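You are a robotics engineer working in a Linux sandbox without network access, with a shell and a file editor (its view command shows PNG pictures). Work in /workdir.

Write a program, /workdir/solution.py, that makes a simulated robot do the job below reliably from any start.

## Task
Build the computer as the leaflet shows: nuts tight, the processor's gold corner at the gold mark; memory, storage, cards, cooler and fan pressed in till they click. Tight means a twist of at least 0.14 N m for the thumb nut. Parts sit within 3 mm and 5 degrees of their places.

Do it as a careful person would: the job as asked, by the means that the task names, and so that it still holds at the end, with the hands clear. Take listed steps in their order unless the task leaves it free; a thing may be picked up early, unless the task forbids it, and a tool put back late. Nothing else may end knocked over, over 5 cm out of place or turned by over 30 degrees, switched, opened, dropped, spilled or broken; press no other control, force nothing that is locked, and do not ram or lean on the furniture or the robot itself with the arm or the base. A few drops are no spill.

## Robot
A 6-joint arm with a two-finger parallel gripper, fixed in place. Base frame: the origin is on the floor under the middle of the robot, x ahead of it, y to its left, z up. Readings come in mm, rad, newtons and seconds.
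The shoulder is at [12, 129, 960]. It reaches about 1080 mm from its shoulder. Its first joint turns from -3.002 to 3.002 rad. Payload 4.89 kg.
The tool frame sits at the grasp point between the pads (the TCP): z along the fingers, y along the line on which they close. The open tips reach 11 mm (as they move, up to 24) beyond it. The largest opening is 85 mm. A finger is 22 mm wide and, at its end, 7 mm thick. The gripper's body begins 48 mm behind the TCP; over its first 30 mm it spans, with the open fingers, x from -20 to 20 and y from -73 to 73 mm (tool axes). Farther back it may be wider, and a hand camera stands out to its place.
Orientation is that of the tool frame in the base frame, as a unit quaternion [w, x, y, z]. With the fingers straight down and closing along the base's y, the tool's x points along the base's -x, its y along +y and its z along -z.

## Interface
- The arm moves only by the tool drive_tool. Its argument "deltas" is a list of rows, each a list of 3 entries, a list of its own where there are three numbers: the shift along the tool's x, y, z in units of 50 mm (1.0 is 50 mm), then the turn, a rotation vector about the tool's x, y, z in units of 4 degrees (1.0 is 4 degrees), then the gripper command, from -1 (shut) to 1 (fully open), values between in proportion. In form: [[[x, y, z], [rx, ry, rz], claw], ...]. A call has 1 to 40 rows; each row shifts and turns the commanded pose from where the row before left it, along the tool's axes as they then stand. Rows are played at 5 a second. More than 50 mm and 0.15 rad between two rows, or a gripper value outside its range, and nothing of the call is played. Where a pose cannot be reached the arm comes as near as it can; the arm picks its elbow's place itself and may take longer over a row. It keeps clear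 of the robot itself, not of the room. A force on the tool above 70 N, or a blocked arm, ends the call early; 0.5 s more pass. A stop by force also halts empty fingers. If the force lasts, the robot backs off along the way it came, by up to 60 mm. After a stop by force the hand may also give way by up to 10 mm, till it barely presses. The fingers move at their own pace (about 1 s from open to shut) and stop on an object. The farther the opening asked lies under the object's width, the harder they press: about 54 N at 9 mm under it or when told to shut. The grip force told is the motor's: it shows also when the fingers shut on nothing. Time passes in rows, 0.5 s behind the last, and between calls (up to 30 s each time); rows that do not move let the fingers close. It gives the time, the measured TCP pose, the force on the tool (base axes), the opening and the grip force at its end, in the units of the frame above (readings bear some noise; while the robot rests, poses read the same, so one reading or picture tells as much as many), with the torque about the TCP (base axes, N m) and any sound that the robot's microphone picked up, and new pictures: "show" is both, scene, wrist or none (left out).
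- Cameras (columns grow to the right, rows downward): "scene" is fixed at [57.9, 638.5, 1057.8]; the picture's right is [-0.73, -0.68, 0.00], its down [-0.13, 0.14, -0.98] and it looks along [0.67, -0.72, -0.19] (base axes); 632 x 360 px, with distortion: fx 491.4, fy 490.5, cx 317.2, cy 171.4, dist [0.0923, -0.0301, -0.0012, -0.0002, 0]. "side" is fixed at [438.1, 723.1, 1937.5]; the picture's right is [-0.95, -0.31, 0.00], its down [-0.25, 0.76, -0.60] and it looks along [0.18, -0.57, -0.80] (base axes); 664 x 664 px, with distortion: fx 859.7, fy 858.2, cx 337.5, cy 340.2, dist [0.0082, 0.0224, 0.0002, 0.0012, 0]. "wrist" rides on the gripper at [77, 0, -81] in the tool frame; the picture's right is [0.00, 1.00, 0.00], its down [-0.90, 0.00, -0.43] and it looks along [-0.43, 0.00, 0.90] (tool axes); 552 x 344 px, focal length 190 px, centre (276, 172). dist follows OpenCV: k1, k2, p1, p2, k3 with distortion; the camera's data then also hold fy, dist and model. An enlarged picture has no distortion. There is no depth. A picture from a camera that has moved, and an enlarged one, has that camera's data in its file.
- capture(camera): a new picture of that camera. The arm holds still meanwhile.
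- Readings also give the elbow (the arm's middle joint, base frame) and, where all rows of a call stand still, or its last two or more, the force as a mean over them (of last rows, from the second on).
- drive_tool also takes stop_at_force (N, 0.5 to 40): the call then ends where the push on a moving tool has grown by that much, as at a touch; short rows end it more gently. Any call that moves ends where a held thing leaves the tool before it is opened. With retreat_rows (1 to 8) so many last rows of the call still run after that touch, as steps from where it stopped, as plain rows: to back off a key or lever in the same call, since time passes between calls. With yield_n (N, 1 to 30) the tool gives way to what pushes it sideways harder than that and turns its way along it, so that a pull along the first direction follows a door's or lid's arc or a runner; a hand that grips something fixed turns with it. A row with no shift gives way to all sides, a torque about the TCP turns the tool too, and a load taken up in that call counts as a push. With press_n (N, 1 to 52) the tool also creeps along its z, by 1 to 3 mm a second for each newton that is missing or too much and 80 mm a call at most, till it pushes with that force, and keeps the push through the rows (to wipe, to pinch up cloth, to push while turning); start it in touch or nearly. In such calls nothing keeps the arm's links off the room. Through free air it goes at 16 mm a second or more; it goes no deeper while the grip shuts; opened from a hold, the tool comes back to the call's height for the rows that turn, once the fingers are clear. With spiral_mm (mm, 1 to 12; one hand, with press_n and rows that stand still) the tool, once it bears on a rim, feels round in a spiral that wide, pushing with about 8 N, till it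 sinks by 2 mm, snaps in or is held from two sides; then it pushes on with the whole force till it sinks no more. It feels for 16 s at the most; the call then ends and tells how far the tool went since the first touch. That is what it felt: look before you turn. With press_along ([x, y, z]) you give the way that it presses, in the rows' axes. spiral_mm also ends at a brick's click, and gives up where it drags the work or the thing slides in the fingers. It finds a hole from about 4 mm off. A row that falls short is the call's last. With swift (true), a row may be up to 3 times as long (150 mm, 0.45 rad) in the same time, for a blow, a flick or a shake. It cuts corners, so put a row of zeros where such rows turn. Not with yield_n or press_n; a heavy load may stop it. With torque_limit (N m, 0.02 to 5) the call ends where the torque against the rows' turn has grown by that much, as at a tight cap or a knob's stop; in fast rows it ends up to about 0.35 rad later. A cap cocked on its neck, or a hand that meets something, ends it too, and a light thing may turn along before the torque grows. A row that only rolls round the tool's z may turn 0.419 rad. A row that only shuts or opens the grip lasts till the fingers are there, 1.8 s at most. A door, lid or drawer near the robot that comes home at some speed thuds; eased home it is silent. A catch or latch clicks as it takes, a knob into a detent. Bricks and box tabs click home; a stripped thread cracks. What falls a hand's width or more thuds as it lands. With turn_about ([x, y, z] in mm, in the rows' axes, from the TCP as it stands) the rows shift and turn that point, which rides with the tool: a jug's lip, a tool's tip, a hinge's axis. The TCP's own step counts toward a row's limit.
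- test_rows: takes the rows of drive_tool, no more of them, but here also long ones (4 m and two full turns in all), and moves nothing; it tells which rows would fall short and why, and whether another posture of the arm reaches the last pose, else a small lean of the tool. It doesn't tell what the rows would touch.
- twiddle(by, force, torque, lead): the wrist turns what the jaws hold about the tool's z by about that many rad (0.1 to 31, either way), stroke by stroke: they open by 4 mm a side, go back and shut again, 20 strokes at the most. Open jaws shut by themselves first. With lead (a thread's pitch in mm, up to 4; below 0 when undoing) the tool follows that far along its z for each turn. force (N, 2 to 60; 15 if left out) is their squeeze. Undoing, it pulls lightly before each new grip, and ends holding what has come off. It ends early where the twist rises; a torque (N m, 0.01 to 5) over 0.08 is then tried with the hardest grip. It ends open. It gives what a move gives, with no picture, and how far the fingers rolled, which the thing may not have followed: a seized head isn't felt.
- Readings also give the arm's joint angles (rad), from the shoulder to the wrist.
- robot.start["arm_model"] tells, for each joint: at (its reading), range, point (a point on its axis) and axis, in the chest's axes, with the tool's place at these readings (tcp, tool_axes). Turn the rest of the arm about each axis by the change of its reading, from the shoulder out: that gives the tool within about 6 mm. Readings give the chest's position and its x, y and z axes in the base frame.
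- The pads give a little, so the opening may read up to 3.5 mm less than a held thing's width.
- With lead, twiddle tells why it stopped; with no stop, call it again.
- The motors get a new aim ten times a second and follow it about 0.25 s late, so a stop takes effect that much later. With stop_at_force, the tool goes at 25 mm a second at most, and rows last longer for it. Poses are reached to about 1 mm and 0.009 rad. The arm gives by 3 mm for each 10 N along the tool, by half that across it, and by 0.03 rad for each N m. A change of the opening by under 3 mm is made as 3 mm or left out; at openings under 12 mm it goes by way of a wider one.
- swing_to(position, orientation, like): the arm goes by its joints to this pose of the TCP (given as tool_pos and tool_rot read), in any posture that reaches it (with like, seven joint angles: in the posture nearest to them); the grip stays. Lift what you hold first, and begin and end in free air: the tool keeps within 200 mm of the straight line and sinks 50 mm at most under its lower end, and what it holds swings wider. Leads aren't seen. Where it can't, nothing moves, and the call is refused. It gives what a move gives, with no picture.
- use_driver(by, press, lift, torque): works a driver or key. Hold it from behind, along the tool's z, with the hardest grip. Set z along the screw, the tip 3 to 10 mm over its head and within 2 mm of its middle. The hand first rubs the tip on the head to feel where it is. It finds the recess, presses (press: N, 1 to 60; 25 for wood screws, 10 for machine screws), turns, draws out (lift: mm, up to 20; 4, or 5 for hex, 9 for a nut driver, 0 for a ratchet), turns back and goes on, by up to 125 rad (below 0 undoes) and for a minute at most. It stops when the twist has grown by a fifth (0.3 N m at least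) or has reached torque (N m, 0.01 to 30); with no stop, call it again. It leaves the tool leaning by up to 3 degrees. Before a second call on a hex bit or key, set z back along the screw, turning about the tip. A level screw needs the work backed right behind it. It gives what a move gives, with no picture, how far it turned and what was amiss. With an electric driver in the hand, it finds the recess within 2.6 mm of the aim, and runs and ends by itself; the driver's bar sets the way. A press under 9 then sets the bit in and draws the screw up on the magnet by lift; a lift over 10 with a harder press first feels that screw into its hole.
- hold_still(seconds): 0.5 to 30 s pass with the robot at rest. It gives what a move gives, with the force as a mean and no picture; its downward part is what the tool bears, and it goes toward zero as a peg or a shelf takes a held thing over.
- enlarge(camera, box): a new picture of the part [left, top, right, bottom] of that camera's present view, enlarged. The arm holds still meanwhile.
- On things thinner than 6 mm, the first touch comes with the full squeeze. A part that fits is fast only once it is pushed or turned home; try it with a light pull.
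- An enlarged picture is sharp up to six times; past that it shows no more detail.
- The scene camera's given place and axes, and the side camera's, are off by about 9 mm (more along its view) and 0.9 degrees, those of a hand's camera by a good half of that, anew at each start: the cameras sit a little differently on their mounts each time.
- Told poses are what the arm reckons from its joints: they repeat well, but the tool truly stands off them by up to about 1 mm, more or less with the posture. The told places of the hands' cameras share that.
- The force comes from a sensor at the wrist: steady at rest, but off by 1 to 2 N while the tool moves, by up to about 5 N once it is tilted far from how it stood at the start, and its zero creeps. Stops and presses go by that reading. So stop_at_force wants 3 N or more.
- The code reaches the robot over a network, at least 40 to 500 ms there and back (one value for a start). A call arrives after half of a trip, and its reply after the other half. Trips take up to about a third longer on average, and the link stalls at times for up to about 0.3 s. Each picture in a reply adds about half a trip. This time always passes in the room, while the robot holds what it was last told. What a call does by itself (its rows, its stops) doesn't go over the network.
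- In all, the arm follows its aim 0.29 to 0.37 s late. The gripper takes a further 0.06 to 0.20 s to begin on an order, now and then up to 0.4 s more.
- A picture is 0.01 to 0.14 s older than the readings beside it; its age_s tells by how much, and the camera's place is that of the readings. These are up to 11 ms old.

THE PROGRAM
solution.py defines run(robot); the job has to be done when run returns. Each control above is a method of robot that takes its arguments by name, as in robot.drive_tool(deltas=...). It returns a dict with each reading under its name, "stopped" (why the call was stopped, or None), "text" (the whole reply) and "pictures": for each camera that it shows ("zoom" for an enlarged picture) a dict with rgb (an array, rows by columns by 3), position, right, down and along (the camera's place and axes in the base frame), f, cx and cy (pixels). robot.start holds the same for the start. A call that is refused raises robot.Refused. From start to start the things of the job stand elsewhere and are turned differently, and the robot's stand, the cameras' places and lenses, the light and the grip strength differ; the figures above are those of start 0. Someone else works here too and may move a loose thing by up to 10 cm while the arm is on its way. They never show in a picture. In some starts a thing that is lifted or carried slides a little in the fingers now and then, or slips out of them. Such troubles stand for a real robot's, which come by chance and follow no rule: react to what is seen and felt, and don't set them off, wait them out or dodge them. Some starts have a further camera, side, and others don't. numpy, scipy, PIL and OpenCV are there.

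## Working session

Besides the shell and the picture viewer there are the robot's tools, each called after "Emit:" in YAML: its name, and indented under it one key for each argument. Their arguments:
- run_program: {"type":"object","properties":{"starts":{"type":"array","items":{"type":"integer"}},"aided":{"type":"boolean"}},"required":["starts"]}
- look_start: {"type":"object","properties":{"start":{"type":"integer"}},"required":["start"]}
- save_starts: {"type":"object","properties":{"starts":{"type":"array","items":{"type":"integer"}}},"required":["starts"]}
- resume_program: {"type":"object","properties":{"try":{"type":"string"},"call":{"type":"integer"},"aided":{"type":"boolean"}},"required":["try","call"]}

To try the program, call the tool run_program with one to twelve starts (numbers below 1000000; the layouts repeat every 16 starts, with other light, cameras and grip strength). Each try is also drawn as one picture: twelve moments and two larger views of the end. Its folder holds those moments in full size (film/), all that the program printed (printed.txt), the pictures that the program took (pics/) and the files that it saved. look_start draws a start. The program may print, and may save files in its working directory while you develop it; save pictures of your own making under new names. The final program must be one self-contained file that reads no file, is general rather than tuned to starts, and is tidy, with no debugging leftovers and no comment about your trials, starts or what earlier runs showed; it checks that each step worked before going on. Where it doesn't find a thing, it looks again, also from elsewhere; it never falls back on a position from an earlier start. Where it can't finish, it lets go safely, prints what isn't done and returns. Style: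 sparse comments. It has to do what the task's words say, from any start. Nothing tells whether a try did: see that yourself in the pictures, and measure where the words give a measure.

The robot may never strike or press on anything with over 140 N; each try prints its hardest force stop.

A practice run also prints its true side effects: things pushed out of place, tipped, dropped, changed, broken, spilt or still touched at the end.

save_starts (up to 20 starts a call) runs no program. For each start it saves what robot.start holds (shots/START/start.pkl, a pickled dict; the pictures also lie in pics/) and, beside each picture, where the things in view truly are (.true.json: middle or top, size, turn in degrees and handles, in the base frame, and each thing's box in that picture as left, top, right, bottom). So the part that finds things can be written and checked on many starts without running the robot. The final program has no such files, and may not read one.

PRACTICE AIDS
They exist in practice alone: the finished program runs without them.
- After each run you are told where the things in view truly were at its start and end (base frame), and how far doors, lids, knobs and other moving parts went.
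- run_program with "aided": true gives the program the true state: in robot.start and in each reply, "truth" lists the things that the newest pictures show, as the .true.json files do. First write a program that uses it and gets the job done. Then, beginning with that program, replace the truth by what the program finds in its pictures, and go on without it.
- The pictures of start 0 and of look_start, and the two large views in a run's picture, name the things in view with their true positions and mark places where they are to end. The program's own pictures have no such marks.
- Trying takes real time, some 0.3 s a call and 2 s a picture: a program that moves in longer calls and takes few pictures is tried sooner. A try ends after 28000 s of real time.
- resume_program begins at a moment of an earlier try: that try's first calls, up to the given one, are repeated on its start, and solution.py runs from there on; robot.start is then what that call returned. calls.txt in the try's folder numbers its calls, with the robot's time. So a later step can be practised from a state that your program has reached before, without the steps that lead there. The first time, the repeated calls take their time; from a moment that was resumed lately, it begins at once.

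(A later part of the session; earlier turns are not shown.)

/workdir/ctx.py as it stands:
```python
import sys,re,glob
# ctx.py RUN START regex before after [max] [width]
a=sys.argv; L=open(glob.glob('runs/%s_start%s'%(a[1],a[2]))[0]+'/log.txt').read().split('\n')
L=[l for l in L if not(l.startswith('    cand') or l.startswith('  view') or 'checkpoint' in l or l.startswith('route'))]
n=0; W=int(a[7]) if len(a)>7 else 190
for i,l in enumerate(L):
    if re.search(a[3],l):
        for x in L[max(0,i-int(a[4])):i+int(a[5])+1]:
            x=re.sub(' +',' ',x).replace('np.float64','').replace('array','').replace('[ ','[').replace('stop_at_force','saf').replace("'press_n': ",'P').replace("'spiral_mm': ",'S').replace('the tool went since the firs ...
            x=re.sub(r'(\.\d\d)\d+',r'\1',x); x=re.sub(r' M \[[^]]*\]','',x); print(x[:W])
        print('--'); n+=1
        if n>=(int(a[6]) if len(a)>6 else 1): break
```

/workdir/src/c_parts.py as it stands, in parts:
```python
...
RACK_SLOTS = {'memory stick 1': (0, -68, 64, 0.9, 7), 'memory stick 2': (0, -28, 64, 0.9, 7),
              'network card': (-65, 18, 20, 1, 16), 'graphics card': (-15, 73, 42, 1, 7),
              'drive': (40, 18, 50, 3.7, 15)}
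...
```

```bash
cd /workdir; sed -n '/^class Fit/,$p' src/b_vision.py
```

```text
class Fit:
    """A shape's pose, fitted to the edges in some views. Slack is how far each of its six coordinates may stray."""

    def __init__(self, shape, T, views, slack=PLANAR, others=(), frame=None):
        self.shape, self.T, self.views, self.others = shape, T, views, others
        self.frame = np.eye(4) if frame is None else frame
        self.start, self.slack = T, np.array(slack, float)
        self.seen, self.support, self.sigma = 0, 0.0, np.full(6, np.inf)

    def measure(self, reach):
        self.marks = []
        for view in self.views:
            points, tangents = view.outline(self.shape, self.T, self.others)
            if len(points):
                self.marks.append((view, points) + view.edges_near(self.T, points, tangents, reach))

    def equations(self, width):
        """Normal equations for the pose (first six) and the camera's mount (last six)."""
        H, g, self.hits = np.zeros((12, 12)), np.zeros(12), []
        for view, points, uv, normal, scale, offset, strength in self.marks:
            to_camera = inv(view.camera) @ self.T
            local = apply(to_camera, points)
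            miss = (offset - ((view.pixels(local) - uv) * normal).sum(1)[:, None]) * scale[:, None]
            spread = np.maximum(width, 0.7 * scale)[:, None]
            weight = strength / (strength + 6) * np.exp(-0.5 * (miss / spread) ** 2)
            rows = np.arange(len(points))
            best = weight.argmax(1)
            miss, weight = miss[rows, best], weight[rows, best]
            pull = np.c_[normal, -(normal * local[:, :2]).sum(1) / local[:, 2]]
            own = pull @ to_camera[:3, :3] @ self.frame[:3, :3]
            J = np.c_[own, np.cross(apply(inv(self.frame), points), own), -pull, -np.cross(local, pull)]
            trust = weight / np.maximum(0.5, 1.5 * scale) ** 2
            H += J.T @ (J * trust[:, None])
            g += J.T @ (miss * trust)
            self.hits.append(np.minimum(1, weight / 0.3) * (np.abs(miss) < np.maximum(0.5, 1.2 * scale)))
        self.seen = sum(map(len, self.hits))
        self.support = sum(hits.sum() for hits in self.hits) / max(self.seen, 1)
        strayed = as_six(inv(self.start @ self.frame) @ self.T @ self.frame)
        H[:6, :6] += np.diag(self.slack ** -2)
        g[:6] -= strayed / self.slack ** 2
        return H, g

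    def move(self, six):
        self.T = rigid(self.T @ self.frame @ nudge(six) @ inv(self.frame))

    def refine(self, widths=(1.0, 0.5, 0.3)):
        for width in widths:
            self.measure(3 * width + 0.5)
            for _ in range(6):
                H, g = self.equations(width)
                self.move(np.linalg.solve(H[:6, :6], g[:6]))
        self.sigma = np.sqrt(np.diag(np.linalg.inv(H[:6, :6])))
        return self

    def colour_match(self):
        hits = [view.coloured(view.project(apply(self.T, spots)), colours)
                for view in self.views for spots, colours in [view.spots(self.shape, self.T, self.others)]]
        return (np.concatenate(hits).sum() + 0.5) / (sum(map(len, hits)) + 1)

    def quality(self):
        return self.support * np.sqrt(self.colour_match()) * min(1, self.seen / (0.3 * len(self.shape.points)))

    def evidence(self, other):
        """The support among those edges that would show elsewhere in the other fit."""
        total, count = 4.0, 8
        for (view, points, _, normal, scale, _, _), hits in zip(self.marks, self.hits):
            moved = view.project(apply(other.T, points)) - view.project(apply(self.T, points))
            telling = np.abs((moved * normal).sum(1)) * scale > 0.8
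            total, count = total + hits[telling].sum(), count + telling.sum()
        return total / count

    def search(self, spans, grain):
        """Moves to the best pose on a grid that reaches spans either way in each of the six coordinates."""
        self.score = 0.0
        sights = [(view, *view.outline(self.shape, self.T, self.others), *view.spots(self.shape, self.T, self.others))
                  for view in self.views]
        sights = [s for s in sights if len(s[1]) > 3]
        if not sights:
            return self
        arm = np.sqrt(np.mean(apply(inv(self.frame), np.vstack([s[1] for s in sights])) ** 2) * 3)
        axes = [np.linspace(-s, s, 2 * int(np.ceil(s * (arm if k > 2 else 1) / grain)) + 1)
                for k, s in enumerate(spans)]
        grid = np.stack(np.meshgrid(*axes, indexing='ij'), -1).reshape(-1, 6).astype(np.float32)
        turns = Rotation.from_rotvec(grid[:, 3:]).as_matrix().astype(np.float32)
        edges, colour = np.zeros((2, len(grid)))
        total, used, painted = sum(len(s[1]) for s in sights), 0, 0
        for view, points, tangents, spots, colours in sights:
            pick = np.linspace(0, len(points) - 1, min(len(points), 3 + 200 * len(points) // total)).astype(int)
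            used, painted = used + len(pick), painted + len(spots)
            to_camera = (inv(view.camera) @ self.T @ self.frame).astype(np.float32)
            points, spots = (apply(inv(self.frame), p).astype(np.float32) for p in (points[pick], spots))
            tangents = (tangents[pick] @ self.frame[:3, :3]).astype(np.float32)
            blur = max(0.8, round(grain * view.f / np.median(apply(to_camera, points)[:, 2])) / 2)
            for i in range(0, len(grid), 500):
                R = (to_camera[:3, :3] @ turns[i:i + 500]).transpose(0, 2, 1)
                origin = (grid[i:i + 500, :3] @ to_camera[:3, :3].T + to_camera[:3, 3])[:, None]
                local = points @ R + origin
                uv = view.pixels(local)
                along = view.pixels(local + tangents @ R) - uv
                normal = along[..., ::-1] * np.float32([blur, -blur]) / np.hypot(along[..., :1], along[..., 1:] + 1e-6)
                step = view.sample(uv + normal, blur) - view.sample(uv - normal, blur)
                step = np.sqrt(np.einsum('...k,...k', step, step))
                edges[i:i + 500] += (step / (step + 15) * view.inside(uv)).sum(1)
                colour[i:i + 500] += view.coloured(view.pixels(spots @ R + origin), colours).sum(1)
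        score = edges / used + 0.4 * colour / (painted + 2)
        self.score = score.max()
        self.move(grid[score.argmax()].astype(float))
        return self


def calibrate(fit, mount):
    """Fits the pose and, in place, the mount that the views share. Each view first finds its edges alone."""
    alone = [Fit(fit.shape, fit.T, [view], (20, 20, 10, 0.02, 0.02, 0.03), fit.others) for view in fit.views]
    alone = [f.search((15, 15, 8, 0, 0, 0.015), 3).refine((2, 1, 0.5)) for f in alone]
    fit.marks = [mark for f in alone if f.support > 0.6 for mark in f.marks]
    slack = np.array([8, 8, 8, 0.02, 0.02, 0.02])
    for width in (20, 5, 2, 1, 0.5, 0.3):
        if width < 2:
            fit.measure(3 * width + 0.5)
        for _ in range(6):
            H, g = fit.equations(width)
            H[6:, 6:] += np.diag(slack ** -2)
            g[6:] -= as_six(mount) / slack ** 2
            step = np.linalg.solve(H, g)
            fit.move(step[:6])
            mount[:] = mount @ nudge(step[6:])
    return fit


def register(view, shape, T, point, span, others):
    """Corrects, in place, the mount of a far view so that it shows the shape at T; False if it doesn't fit."""
    frame = inv(T) @ pose(point, view.camera[:3, :3])
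    fit = Fit(shape, T, [view], (span, span, span / 2) + (span / 1500,) * 3, others, frame)
    if span > 10:
        fit.search((span, span, 0, 0, 0, 0.02), 3).refine((3, 2))
    fit.search((2, 2, 0, 0, 0, 0), 0.7).refine()
    say('register', (as_six(inv(T @ frame) @ fit.T @ frame) * (1, 1, 1, 1e3, 1e3, 1e3)).round(1), 'sup %.2f' % fit.support, fit.seen)  # dev
    fits = bool(fit.support > 0.6 and fit.seen > 40)
    if fits:
        view.mount[:] = inv(view.told) @ T @ inv(fit.T) @ view.camera
    return fits
```

```bash
cd /workdir; python3 ctx.py 026 220 'START fan' 0 75 1 170
```

```text
START fan
PLAN fan (([-2, 0, 22], [0.9, 0.0, -0.5], 'y'), 0, 0.0) 7.1 True
 #467 1060.8 n13 at [505.9 -259. 839.6] e [0.3 -0. 0.1] [-1 -1 -4] F [-0.3 0.5 0.3] w 85.1 g 0 
confirm fan [0.3 -0.14 0.25 0. -0. 0. ] sup 0.64 q 0.59 313
blades [0.72 0.08 0.18 0.34]
 #469 1064.5 n14 at [473.7 -256.2 783. ] e [0.2 0.1 -0.4] [1 -1 -6] F [0.5 0. -0.5] w 85.1 g 0 {'saf': 5} 
confirm fan [-0.06 0. -0.14 0. 0. -0. ] sup 0.59 q 0.56 276
blades [0.72 0.08 0.16 0.34]
 #471 1067.0 n8 at [458.6 -254.5 756.9] e [0.1 0.6 -0.4] [1 -1 3] F [0.8 0.9 -0.1] w 85.1 g 0 {'saf': 5} 
 #472 1068.8 n2 at [458.7 -254.7 757.5] e [0.2 0.4 0.2] [1 -1 3] F [0.8 0.9 0.4] w 80.0 g 59 
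 #473 1070.5 n5 at [458.6 -254.7 777. ] e [0.1 0.4 -0.3] [1 -1 3] F [0. 0.4 -1.4] w 80.0 g 60 
 #474 1079.3 n39 at [516.5 -482.8 917.4] e [0.3 0.1 -0.2] [-2 -1 -1] F [-0.5 -0.4 -1.2] w 80.0 g 60 
base cooler [-1. -0.1 0. 0.6 -0.2 0.9] sup 0.67 471
register [-0.2 -0.4 1.1 0.8 -0.5 -0.3] sup 0.70 477
held fan [1.3 -0.4 1.1 -1.3 -4.4 -1.2] [0.5 -0. 3. 1. 43.1 -5.4] sup 0.62 0.67 gain 0.09 [263, 257] 
 #477 1081.4 n3 at [516.9 -482.1 907.4] e [0. 0. -0.2] [0 0 -1] F [-0.9 0.2 -1.2] w 80.0 g 59 {'saf': 5} 
 #478 1082.7 n3 at [520.5 -478.4 907.1] e [-0.6 -0.6 0.5] [-4 1 0] F [-1.8 -2.3 -1.6] w 80.0 g 59 {'saf': 5} 
 #479 1083.8 n2 at [520.5 -478.4 907.1] e [-0.6 -0.6 0.5] [-4 0 2] F [-2. -2.4 -1.5] w 80.0 g 59 
 #480 1085.5 n13 at [520.1 -478.1 895.7] e [-1. -0.3 33.6] [1 2 5] F [0.2 -0.9 -1.7] w 80.0 g 59 {'saf': 5} stopped in row 5: touch
TOUCH fan height 29.6
 #481 1108.2 n8 at [517.3 -480.6 869.7] e [-3.6 -2.6 -26. ] [18 -25 15] F [-0.5 0.2 5. ] w 80.0 g 60 {P9.5, S3} went: [-3.1, -2.3, -0.1] | heard: pop
 #482 1109.7 n4 at [517. -480.4 869.5] e [-1. -0.7 -0.2] [-1 -3 -9] F [1.8 2.6 15.6] w 80.0 g 60 {P18.5} 
 #483 1111.2 n4 at [517.4 -480.2 868.6] e [-0.9 -1.3 -0.9] [5 3 -2] F [-1.3 1.6 32.6] w 80.0 g 60 {P33.5} heard: snap
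 #484 1112.7 n4 at [517.3 -480.3 868.5] e [-1. -1.5 -0.1] [1 0 -2] F [-2.3 2.7 50.3] w 80.0 g 60 {P50.5} 
 #485 1113.8 n2 at [517.4 -480. 868.5] e [0.1 -0.5 0. ] [-3 -1 1] F [-2.8 1.2 50.1] w 80.0 g 60 {P50.5} 
 #486 1116.5 n10 at [517. -478.4 869.8] e [1.9 3.4 1.3] [-14 2 0] F [2.4 0.4 -0.3] w 80.0 g 59 {P1.0} 
RESULT fan caught 0 height 3.8
 #487 1117.8 n2 at [516. -478.9 869.3] e [-1. -0.5 -0.5] [4 8 0] F [0. 0.4 -0.4] w 85.1 g 0 
 #488 1119.0 n2 at [491.1 -504.6 888.5] e [-1.3 -1.3 -0.6] [4 8 0] F [-0.4 0. -1.2] w 85.1 g 0 
 #489 1120.1 n2 at [492.9 -503.2 889.6] e [0.5 0.1 0.5] [1 1 2] F [-1.1 -0.5 -1.5] w 85.1 g 0 
PRESS_ON fan ([0, 0, 50], [0.0, 0.0, -1.0], 'x') 0.04
 #490 1126.1 n25 at [524. -474.2 936.2] e [0.1 0.8 -0.1] [-2 -3 4] F [0.6 1. -0.1] w 0.0 g 48 
 #491 1128.3 n8 at [523.7 -474.9 908.7] e [-0.2 0.1 7.4] [-2 -3 4] F [0.6 2.2 1.4] w 0.0 g 52 {'saf': 5} stopped in row 8: touch
 #492 1130.0 n5 at [523.1 -476.4 907.6] e [-0.8 -1.5 -1.1] [-7 -1 6] F [-2.2 0.6 15.6] w 0.0 g 51 {P19.9} 
 #493 1131.7 n5 at [523.2 -476.5 907.5] e [0.4 -0. -0.1] [0 0 0] F [-3. 1.9 32.4] w 0.0 g 52 {P34.9} 
 #494 1133.4 n5 at [523.3 -477. 907.2] e [0.6 -0.6 -0.3] [1 -3 0] F [-3.7 5. 51.2] w 0.0 g 52 {P51.9} 
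 #495 1134.5 n2 at [522.8 -476.6 907.2] e [0.1 -0.2 0. ] [-5 -2 0] F [-2.6 2.8 51. ] w 0.0 g 52 {P51.9} 
 #496 1137.2 n10 at [521.9 -474.6 908.6] e [-0.4 1.7 1.4] [6 0 -2] F [1.3 0.6 1. ] w 0.0 g 49 {P1.0} 
 #497 1138.3 n2 at [523.3 -474.4 935. ] e [-0.6 0.6 -1.3] [0 1 3] F [-0.7 0.6 -0.9] w 0.0 g 49 
MISHAP fan Failed('it would not click')
 #498 1139.6 n3 at [523.5 -474.2 985.2] e [0.2 0.1 0.2] [0 0 0] F [-0.3 1.7 -1. ] w 0.0 g 49 
 #499 1142.4 n4 at [506.9 -457.2 970.1] e [0.5 0.1 0.1] [-2 1 -2] F [0. 0.8 -0.3] w 85.1 g 0 
follow mainboard [-0.12 -0.23 0. -0. -0. 0. ] sup 0.85 0.85 1455
follow rack [-1.56 0.32 -0. -0. -0. -0. ] sup 0.91 0.92 69
PLAN fan (([-5, 0, -18], [0.3, 0.0, 1.0], 'y'), 0, 0.0) 26.9 False
 #501 1155.5 n17 at [502.3 -497. 955.3] e [-0.3 -0.2 -0.3] [3 4 -3] F [-0.2 1.7 -0.2] w 85.1 g 0 
confirm fan [-0.3 -0.02 3.17 -0.02 0.01 -0.01] sup 0.99 q 0.40 197
blades [0.53 0.53 0.52 0.5 ]
 #503 1159.3 n14 at [514.4 -483.5 896. ] e [-0.1 0.4 -0.3] [7 1 -2] F [-0.8 1.4 -0.7] w 85.1 g 0 {'saf': 5} 
confirm fan [0.1 0.46 -0.5 0.02 -0.01 -0. ] sup 0.96 q 0.50 133
blades [0.62 0.66 0.61 0.66]
 #505 1161.4 n6 at [519.5 -479.9 871.7] e [1. 0. -0.6] [-1 6 -2] F [-0.1 0.5 -0.9] w 85.1 g 0 {'saf': 5} 
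 #506 1163.7 n8 at [520. -478.6 860.1] e [0.4 0.2 -0.5] [-1 6 -2] F [0.1 0.5 -0.7] w 85.1 g 0 {'saf': 3} 
touch_down False -3.5
 #507 1165.2 n2 at [519.7 -478.7 860.5] e [0.1 0.1 -0.1] [2 3 -4] F [-1.3 1.1 0.8] w 80.0 g 59 
 #508 1166.9 n5 at [519.9 -478.6 879.3] e [0.3 0.2 -1.3] [-2 3 -6] F [0.1 1.2 -4.5] w 80.0 g 58 
 #509 1173.8 n29 at [689.6 -317.6 824.6] e [2.2 -1.3 7.7] [14 11 -6] F [-1.3 2.8 17.5] w 80.0 g 58 
 #510 1174.9 n2 at [689.9 -317.9 824.2] e [2.5 -1.6 7.3] [-8 -7 0] F [2.6 0.6 31. ] w 80.0 g 59 
 #511 1176.2 n2 at [690.6 -318.6 823.2] e [3.2 -2.3 6.3] [-11 -16 0] F [9.1 -2.6 44.5] w 80.0 g 59 
held fan [-0.1 -0.1 -7.5 2.3 4.3 -3.7] [-5.3 0. -4.7 2.4 -17.1 -4.3] sup 0.25 0.36 gain 0.03 [334] 
 #513 1178.2 n4 at [690.6 -319.1 818.2] e [3.2 -2.8 5.3] [-7 -12 1] F [0.5 0.2 -2.3] w 80.0 g 59 {'saf': 5} stopped in row 4: touch
 #514 1179.3 n11 at [690.5 -318.9 818.2] e [3.1 -2.6 35.3] [-10 -13 2] F [0. 0.5 -3.6] w 80.0 g 58 {'saf': 4} stopped in row 2: touch
 #515 1180.7 n2 at [690.5 -319. 818.3] e [1.2 -1.3 0. ] [-2 -6 2] F [-0.2 0.3 -1.4] w 85.1 g 0 
 #516 1181.8 n2 at [697.2 -325.4 856.4] e [0.9 -0.8 -0.7] [-2 -6 2] F [0. 0.4 -0.9] w 85.1 g 0 
PLAN fan (([-1, 0, 0], [0.7, 0.0, 0.7], 'y'), 0, 0.0) 16.6 False
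 #517 1188.6 n16 at [636.4 -265.4 849.4] e [-0.1 0.7 0.5] [3 2 -5] F [0. 0.9 0.3] w 85.1 g 0 
confirm fan [3.42 -2.48 1.26 -0.03 -0.03 -0.01] sup 0.60 q 0.35 337
 #519 1189.9 n2 at [616. -246.2 877.6] e [-0.3 -0.2 0.1] [0 -1 -1] F [0.4 0.5 -0.9] w 85.1 g 0 
 #520 1193.1 n12 at [663.8 -303.4 970.8] e [-0.5 0.5 0.8] [2 1 4] F [-0.4 1.4 -1.1] w 85.1 g 0 
follow mainboard [0.4 0.09 -0. -0. 0. 0. ] sup 0.79 0.78 749
follow rack [0. 0. 0. 0. 0. 0.] sup 0.00 0.00 0
confirm fan [3.47 -5.28 0.21 0. -0. 0.04] sup 0.26 q 0.15 338
found fan None
 #522 1198.0 n18 at [680.2 -338.7 945. ] e [0.7 0.3 0. ] [-1 4 2] F [-0. 0.8 -0.5] w 85.1 g 0 
 #524 1202.4 n18 at [664.3 -303.7 945.2] e [0. 0.2 0.2] [-4 1 2] F [-0.3 0.9 -1.2] w 85.1 g 0 
 #526 1206.9 n18 at [701.3 -295.5 944.9] e [-0.3 -0.5 -0.1] [0 4 3] F [-1. 0.6 -0.8] w 85.1 g 0 
--
```

```bash
cd /workdir; python3 ctx.py 026 221 'START memory stick 2' 0 70 1 175 | grep -v '^base\|^register\|^confirm'
```

```text
START memory stick 2
PLAN memory stick 2 (([-30, 0, 30], [0.1, 0.0, -1.0], 'y'), 0, 0.0) 6.9 True
 #417 1007.2 n19 at [878.6 -418.7 880.4] e [0.6 0. -0.1] [2 2 -2] F [0.3 -0.3 0.1] w 14.8 g 0 
 #419 1011.2 n14 at [876.7 -427.9 817.9] e [-0.7 -0.1 1. ] [4 3 3] F [0.1 -0.7 -0.2] w 14.8 g 0 {'saf': 5} 
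 #421 1013.8 n7 at [877.4 -431.4 788.3] e [-0.1 0.2 0.6] [4 3 2] F [0.3 -0.4 0.7] w 14.8 g 0 {'saf': 5} 
 #422 1015.6 n2 at [878.5 -431.1 788.6] e [1. 0.5 0.9] [4 -3 -3] F [3. -0.3 0.5] w 6.0 g 58 
DRAW couple 0.04 [-0.12 2.68 -0.16] [0.04 -0.12 -0.18] rise -10.0 w 6.0/6.2
 #423 1017.4 n5 at [877. -431. 798.2] e [-0.5 0.6 0.5] [2 2 2] F [0.4 -0.2 -0.8] w 6.0 g 58 {'saf': 12} 
DRAWN w 6.0
 #424 1019.2 n5 at [876.9 -431.3 818.1] e [-0.6 0.3 0.4] [2 2 2] F [0.3 -0.2 -1. ] w 6.0 g 58 
 #425 1025.0 n24 at [860.8 -178.9 834.2] e [-1.1 0.2 0.5] [-2 2 1] F [0.6 -0.5 -0.6] w 6.0 g 59 
held memory stick 2 [-0.6 0.8 0.8 -0.5 -6.4 -1.5] [-0.6 0.8 0.7 -0.7 -6.5 -1.4] sup 0.78 0.79 gain 0.00 [172, 365] 
TRUE memory stick 2 vs nominal [-1.2 0. 0.9] vs hold [-0.8 0. 0. ] tilt 0
 #428 1028.1 n4 at [862.1 -179. 822.4] e [-0.2 -0.2 -0.3] [-1 0 1] F [0. -0.7 0.1] w 6.0 g 58 {'saf': 5} 
 #429 1029.3 n2 at [862.1 -179. 822.5] e [-0.2 -0.2 -0.2] [-1 0 1] F [-0. -0.6 0. ] w 6.0 g 58 
 #430 1030.7 n5 at [862.1 -179.1 818.4] e [-0.2 -0.3 11.2] [-3 -4 1] F [-0.4 -0.3 1.5] w 6.0 g 58 {'saf': 5} stopped in row 4: touch
TOUCH memory stick 2 height 7.4
 #431 1032.5 n5 at [861.1 -179.4 813.3] e [-1.5 -0.5 -5. ] [-3 -16 1] F [-9.6 0.1 15.5] w 6.0 g 58 {P20.04} 
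 #432 1033.7 n2 at [860.8 -179.5 812.6] e [1. -0.2 -0.7] [0 -2 0] F [-9.2 0.5 18.3] w 6.0 g 58 {P20.04} 
 #433 1035.3 n4 at [860.9 -179.4 812.5] e [1.1 -0.1 -0.1] [-4 4 0] F [-7.7 1. 34. ] w 6.0 g 58 {P35.04} 
 #434 1037.1 n5 at [860.9 -179.5 812.3] e [0.8 -0.3 -0.2] [2 -6 0] F [-12.5 2.6 51.9] w 6.0 g 58 {P52.0} 
 #435 1038.2 n2 at [860.8 -179.3 812.1] e [1.8 -0.3 -0.2] [-2 -4 2] F [-2.8 0.8 50.8] w 6.0 g 58 {P52.0} 
 #436 1041.0 n10 at [861. -179.2 813.6] e [1.7 -0.1 1.5] [0 8 -2] F [8.9 -2.7 -0.2] w 6.0 g 58 {P1.04} 
RESULT memory stick 2 caught 0 height 3.0
 #437 1042.4 n3 at [858.2 -178.3 823.2] e [-2.8 0.9 -0.9] [6 18 -2] F [0.4 -0.6 -0.9] w 6.0 g 59 
 #438 1043.6 n2 at [860.6 -179. 824. ] e [-0.4 0.2 -0.1] [2 4 -2] F [0. -0.3 -0.6] w 6.0 g 58 
 #439 1044.8 n2 at [861.6 -179.4 833.5] e [-0.3 -0.3 -0.2] [2 -8 -1] F [0.3 -0.6 -1.2] w 6.0 g 58 
held memory stick 2 [-0.4 1.2 0.8 -1. -4.4 -4.2] [-0.3 1. 0. -2. -37.3 0.1] sup 0.62 0.74 gain 0.21 [187, 332] 
TRUE memory stick 2 vs nominal [-1.4 -0.5 -0.4] vs hold [-0.9 -0.5 -1.3] tilt 2
 #442 1047.8 n4 at [862. -178.1 822.7] e [-0.2 0.3 0.1] [-3 0 0] F [0.5 -0.3 0.3] w 6.0 g 58 {'saf': 5} 
 #443 1049.0 n2 at [862.1 -178.1 822.8] e [-0.1 0.3 0.2] [-1 0 0] F [0.6 -0.4 0.1] w 6.0 g 58 
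 #444 1050.4 n5 at [862.1 -179. 817.4] e [-0.1 -0.6 10.3] [-7 -2 -1] F [0.2 -0.2 0. ] w 6.0 g 58 {'saf': 5} stopped in row 4: touch
TOUCH memory stick 2 height 6.4
 #445 1067.8 n8 at [858.6 -178.2 814.4] e [-3.5 0.2 -3. ] [-23 -50 30] F [-0.9 -1.3 6.8] w 6.4 g 58 {P11.14, S3} went: [-2.9, 0.8, -2.1]
 #446 1069.4 n4 at [858.4 -178.4 814.1] e [-0.5 -0.1 -0.3] [2 -6 2] F [4.6 2.7 18. ] w 6.4 g 58 {P20.14} 
 #447 1071.0 n4 at [858.8 -178.6 813.7] e [-0.7 -0.6 -0.4] [-2 8 0] F [0.6 3.3 33.7] w 6.4 g 59 {P35.14} 
 #448 1072.8 n5 at [859.3 -178.5 812.5] e [0. -0.3 -1.2] [-3 -12 -4] F [-4.7 3.4 50.9] w 6.4 g 58 {P52.0} 
 #449 1074.0 n2 at [859.2 -178.3 812.4] e [0.7 -0.4 -0.1] [-2 -6 0] F [-3.7 2. 52.3] w 6.4 g 58 {P52.0} 
 #450 1076.8 n10 at [858.9 -178. 813. ] e [1.8 -0.2 0.6] [-2 2 4] F [13.9 -4.5 -0.5] w 6.4 g 58 {P1.14} 
RESULT memory stick 2 caught 0 height 4.1
 #451 1078.2 n3 at [858.2 -177.5 815. ] e [-0.7 0.5 -7.4] [3 8 6] F [11.2 -4.1 -12.1] w 6.0 g 58 
 #452 1079.4 n2 at [856.2 -176.2 828.2] e [-2.7 1.8 5.8] [-1 18 24] F [0.2 -0.8 -0.7] w 6.0 g 58 
 #453 1080.6 n2 at [858.6 -178.5 822.4] e [-0.3 -0.5 0. ] [0 -2 -4] F [0.4 -1. -0.2] w 6.0 g 59 
 #454 1081.8 n2 at [861.2 -179.3 833.8] e [-0.7 -0.2 0.1] [0 2 1] F [0.3 -0.4 -0.5] w 6.0 g 58 
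held memory stick 2 [-0.1 1.4 1.1 -1.5 -11.3 -8.1] [-0.1 1. -1.7 -1.4 -64.2 -1. ] sup 0.54 0.74 gain 0.37 [193, 287] SLID
TRUE memory stick 2 vs nominal [-2.3 -0.6 -2.4] vs hold [-1.2 -0.6 1.2] tilt 4
 #457 1084.3 n2 at [861.9 -178.1 830.9] e [-0.3 -0.2 -0.1] [1 0 2] F [-0.1 -0.4 0. ] w 6.0 g 58 
held memory stick 2 [-0.3 1.1 -0.7 -2.4 -72.7 -0.4] [-0.3 1.1 -0.5 -2. -74.4 -0.5] sup 0.78 0.70 gain 0.00 [180, 281] SLID
TRUE memory stick 2 vs nominal [-2.1 0.2 -2.3] vs hold [-0.7 0.2 0.5] tilt 0
 #460 1087.2 n3 at [862. -178.2 821.2] e [-0.1 -0.1 0.1] [-3 -3 2] F [0.3 -0.3 0. ] w 6.0 g 58 {'saf': 5} 
 #461 1088.3 n2 at [862. -178.1 821.3] e [-0.1 -0. 0.2] [-3 -3 2] F [0.3 -0.2 0.3] w 6.0 g 58 
 #462 1089.6 n5 at [863. -178.8 817.7] e [-0.6 -0.7 12.1] [-3 -3 2] F [0.4 -0.4 0. ] w 6.0 g 58 {'saf': 5} stopped in row 3: touch
TOUCH memory stick 2 height 8.2
 #463 1100.4 n8 at [859.5 -179.1 814. ] e [-2.9 -1. -3.6] [1 -60 4] F [-1.8 -1.7 8. ] w 6.0 g 58 {P11.3, S3} went: [-2.3, -0.2, -2.9] | stopped in row 8: it sank and bears aga
 #464 1102.0 n4 at [859.2 -178.9 812.4] e [-0.3 0.3 -1.6] [-2 -8 0] F [-8. -0.4 14.5] w 6.0 g 58 {P20.3} 
 #465 1103.8 n5 at [859.3 -179. 812.3] e [0.9 -0.1 -0.1] [0 0 0] F [-9.6 2.2 34.9] w 6.0 g 58 {P35.3} 
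 #466 1105.4 n4 at [859.2 -178.9 811.9] e [1. -0.3 -0.4] [-2 -10 0] F [-9.7 2.9 51.5] w 6.0 g 58 {P52.0} 
 #467 1106.6 n2 at [859.1 -179.1 811.8] e [1.4 -0.7 -0.1] [-2 -4 0] F [-5.8 2.2 51.2] w 6.0 g 58 {P52.0} 
 #468 1109.4 n10 at [858.7 -178.7 813.3] e [1.6 -0. 1.5] [0 4 0] F [11.3 -4. 0.6] w 6.0 g 58 {P1.3} 
RESULT memory stick 2 caught 0 height 6.3
 #469 1110.6 n2 at [855. -178. 819.] e [-3.7 0.7 -1.5] [6 20 -2] F [0.9 -1.1 0.1] w 6.0 g 58 
--
```

```bash
cd /workdir; for s in 208 209 210 211 213 214 215 216 218 220 221; do echo "== $s"; grep -E '^(PLAN|TOUCH|RESULT|PRESS_ON|START|TRUE) *(memory|network|graphics|drive)' runs/026_start$s/log.txt | grep -v TRUE | sed -E 's/memory stick/m/; s/network card/net/; s/graphics card/gpu/; s/np.float64//g' | awk '/^START/{printf "\n%s %s: ",$2,$3; next} /^PLAN/{sub(/PLAN [a-z]+ ?[12]? /,""); printf "%s ",$0; next} /^TOUCH/{printf "T%s ",$NF; next} /^RESULT/{printf "R%s/%s ",$(NF-2),$NF; next} /^PRESS_ON/{printf "P "}' | cut -c1-230; echo; done
```

```text
== 208

m 1: (([0, 0, 30], [0.0, 0.0, -1.0], 'y'), 0, 0.0) 0.2 True T8.5 R1/0.3 
m 2: (([0, 0, 30], [0.0, 0.0, -1.0], 'y'), 0, 0.0) 5.9 True T8.3 R1/0.5 
net : (([0, -2, 50], [0.0, 0.0, -1.0], 'y'), 0, 0.0) 0.5 True T8.1 R1/-0.7 
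gpu : (([5, -7, 59], [0.5, 0.0, -0.9], 'y'), 0, 0.0) 3.1 True T5.6 R1/-0.7 
drive : (([0, 0, 58], [0.3, 0.0, -1.0], 'y'), 0, 0.0) 1.4 True T0.7 R0/0.7 

== 209

m 1: (([0, 0, 30], [0.0, 0.0, -1.0], 'y'), 0, 0.0) 0.2 True T6.1 R1/-0.4 
m 2: (([0, 0, 30], [0.0, 0.0, -1.0], 'y'), 0, 0.0) 5.9 True T4.1 R1/0.2 
net : (([0, -2, 50], [0.0, 0.0, -1.0], 'y'), 0, 0.0) 0.5 True T7.4 R1/-0.8 
gpu : (([5, -7, 59], [0.5, 0.0, -0.9], 'y'), 0, 0.0) 3.1 True T4.0 R1/-0.1 
drive : (([0, 0, 58], [0.3, 0.0, -1.0], 'y'), 0, 0.0) 1.4 True T15.3 R0/-1.5 

== 210

m 1: (([0, 0, 30], [0.1, 0.0, -1.0], 'y'), 0, 0.0) 1.4 True T8.3 R1/0.3 
m 2: (([0, 0, 30], [0.5, 0.0, -0.9], 'y'), 0, 0.0) 8.5 True T10.1 R0/10.1 T8.6 R1/0.3 
net : (([0, -2, 50], [0.6, 0.0, -0.8], 'y'), 0, 0.0) 4.3 True T7.2 R1/-0.8 
gpu : (([-25, -7, 59], [0.5, 0.0, -0.9], 'y'), 22, (11.9)) 24.3 True T1.0 R0/1.0 P 
drive : (([-30, 0, 58], [0.6, 0.0, -0.8], 'y'), 12, (9.3)) 16.8 True (([-30, 0, 58], [0.6, 0.0, -0.8], 'y'), 12, (9.3)) 16.8 True T16.6 R0/-0.4 

== 211

m 1: (([0, 0, 30], [0.0, 0.0, -1.0], 'y'), 0, 0.0) 0.2 True T7.3 R1/0.4 
m 2: (([0, 0, 30], [0.0, 0.0, -1.0], 'y'), 0, 0.0) 5.9 True T7.7 R1/-0.3 
net : (([0, -2, 50], [0.0, 0.0, -1.0], 'y'), 0, 0.0) 0.4 True T8.4 R1/-0.3 
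gpu : (([5, -7, 59], [0.4, 0.0, -0.9], 'y'), 0, 0.0) 2.5 True T1.1 R1/-0.2 
drive : (([0, 0, 58], [0.3, 0.0, -1.0], 'y'), 0, 0.0) 1.6 True T-0.6 R0/-0.6 

== 213

m 1: (([0, 0, 30], [0.0, 0.0, -1.0], 'y'), -14, (3.3)) 15.9 True (([0, 0, 30], [0.0, 0.0, -1.0], 'y'), 0, 0.0) 0.2 True (([0, 0, 30], [0.0, 0.0, -1.0], 'y'), 0, 0.0) 0.2 True T5.7 R1/0.7 
m 2: (([0, 0, 30], [0.0, 0.0, -1.0], 'y'), 0, 0.0) 5.9 True T7.3 R1/0.4 
net : (([0, -2, 50], [0.0, 0.0, -1.0], 'y'), 0, 0.0) 0.4 True T7.2 R1/-1.1 
gpu : (([5, -7, 59], [0.0, 0.0, -1.0], 'y'), 0, 0.0) 0.4 True T4.3 R1/-0.8 
drive : (([0, 0, 58], [0.0, 0.0, -1.0], 'y'), 0, 0.0) 0.3 True T0.1 R0/0.1 

== 214

m 1: (([-15, 0, 30], [0.4, 0.0, -0.9], 'y'), 0, 0.0) 3.3 True (([-42, 0, 30], [0.0, 0.0, -1.0], 'y'), 0, 0.0) 4.1 True T8.7 R0/3.4 T8.9 R0/7.8 T7.7 R0/5.5 T7.3 R0/6.6 T8.5 R0/4.2 T8.8 R0/3.6 T7.4 R0/7.7 (([0, 0, 30], [0.0, 0.0, -1
m 2: (([0, 0, 30], [0.5, 0.0, -0.9], 'y'), 0, 0.0) 6.1 True T9.2 R1/0.7 
net : (([-9, -2, 50], [0.5, 0.0, -0.9], 'y'), 8, (0.4)) 11.4 True (([0, -2, 50], [0.6, 0.0, -0.8], 'y'), 8, (0.4)) 11.4 True (([0, -2, 50], [0.0, 0.0, -1.0], 'y'), 0, 0.0) 0.5 True None inf True None inf True None inf True None in
gpu : (([-25, -7, 52], [0.4, 0.0, -0.9], 'y'), 26, (18.0)) 26.9 True T1.9 R0/1.9 P 
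drive : (([-30, 0, 58], [0.5, 0.0, -0.9], 'y'), 16, (9.2)) 19.4 True (([-30, 0, 58], [0.5, 0.0, -0.9], 'y'), 16, (9.2)) 19.4 True None inf True None inf True None inf True None inf True None inf True None inf True None inf True No

== 215

m 1: (([0, 0, 30], [0.0, 0.0, -1.0], 'y'), 0, 0.0) 0.2 True T7.6 R1/0.2 
m 2: (([0, 0, 30], [0.0, 0.0, -1.0], 'y'), 0, 0.0) 5.9 True T7.6 R1/-0.5 
net : (([0, -2, 50], [0.0, 0.0, -1.0], 'y'), 0, 0.0) 0.4 True T7.4 R1/-0.3 
gpu : (([5, -7, 59], [0.0, 0.0, -1.0], 'y'), 0, 0.0) 0.4 True T1.3 R1/-0.6 
drive : (([0, 0, 58], [0.0, 0.0, -1.0], 'y'), 0, 0.0) 0.3 True T-0.1 R0/-0.1 

== 216

m 1: (([-42, 0, 30], [0.4, 0.0, -0.9], 'y'), 0, 0.0) 8.6 True T5.9 R1/0.9 
m 2: (([0, 0, 30], [0.0, 0.0, -1.0], 'y'), 0, 0.0) 5.9 True (([0, 0, 30], [0.0, 0.0, -1.0], 'y'), 0, 0.0) 4.5 True T7.1 R0/4.7 T9.6 R1/1.0 
net : (([0, -2, 50], [0.0, 0.0, -1.0], 'y'), 0, 0.0) 0.4 True T8.9 R1/0.5 
gpu : (([5, -7, 59], [0.1, 0.0, -1.0], 'y'), 0, 0.0) 1.0 True T1.0 R1/-0.1 
drive : (([0, 0, 58], [0.1, 0.0, -1.0], 'y'), 0, 0.0) 0.9 True T15.7 R0/-0.4 

== 218

m 1: (([0, 0, 30], [0.0, 0.0, -1.0], 'y'), 0, 0.0) 0.2 True T5.6 R1/0.2 
m 2: (([0, 0, 30], [0.0, 0.0, -1.0], 'y'), 0, 0.0) 5.9 True T6.7 R1/0.5 
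net : (([0, -2, 50], [0.0, 0.0, -1.0], 'y'), 0, 0.0) 0.5 True T7.8 R1/-0.8 
gpu : (([5, -7, 59], [0.0, 0.0, -1.0], 'y'), 0, 0.0) 0.5 True T0.9 R1/-0.1 
drive : (([0, 0, 58], [0.0, 0.0, -1.0], 'y'), 0, 0.0) 0.3 True T15.4 R0/-1.1 

== 220

m 1: (([0, 0, 30], [0.0, 0.0, -1.0], 'y'), 0, 0.0) 0.2 True T7.5 R1/-0.2 
m 2: (([0, 0, 30], [0.0, 0.0, -1.0], 'y'), 0, 0.0) 5.9 True T8.3 R1/0.3 
net : (([0, -2, 50], [0.0, 0.0, -1.0], 'y'), 0, 0.0) 0.5 True T7.6 R1/-1.0 
gpu : (([5, -7, 59], [0.0, 0.0, -1.0], 'y'), 0, 0.0) 0.5 True T1.3 R1/0.0 
drive : (([0, 0, 58], [0.0, 0.0, -1.0], 'y'), 0, 0.0) 0.3 True T15.5 R0/-0.8 

== 221

m 1: (([0, 0, 30], [0.0, 0.0, -1.0], 'y'), 0, 0.0) 0.4 True T5.0 R1/0.4 
m 2: (([-30, 0, 30], [0.1, 0.0, -1.0], 'y'), 0, 0.0) 6.9 True T7.4 R0/3.0 T6.4 R0/4.1 T8.2 R0/6.3 T5.8 R0/3.3 T5.5 R0/2.3 T8.6 R0/3.6 T8.0 R0/4.5 (([0, 0, 30], [0.0, 0.0, -1.0], 'y'), 0, 0.0) 3.3 True None inf True None inf True N
net : (([0, -2, 50], [0.4, 0.0, -0.9], 'y'), 0, 0.0) 2.9 True T8.9 R1/0.4 
gpu : (([-10, -7, 59], [0.5, 0.0, -0.9], 'y'), 16, (12.1)) 18.3 True T0.7 R1/-0.7 
drive : (([-30, 0, 58], [0.7, 0.0, -0.7], 'y'), 0, 0.0) 7.9 True T0.6 R0/0.6 
```

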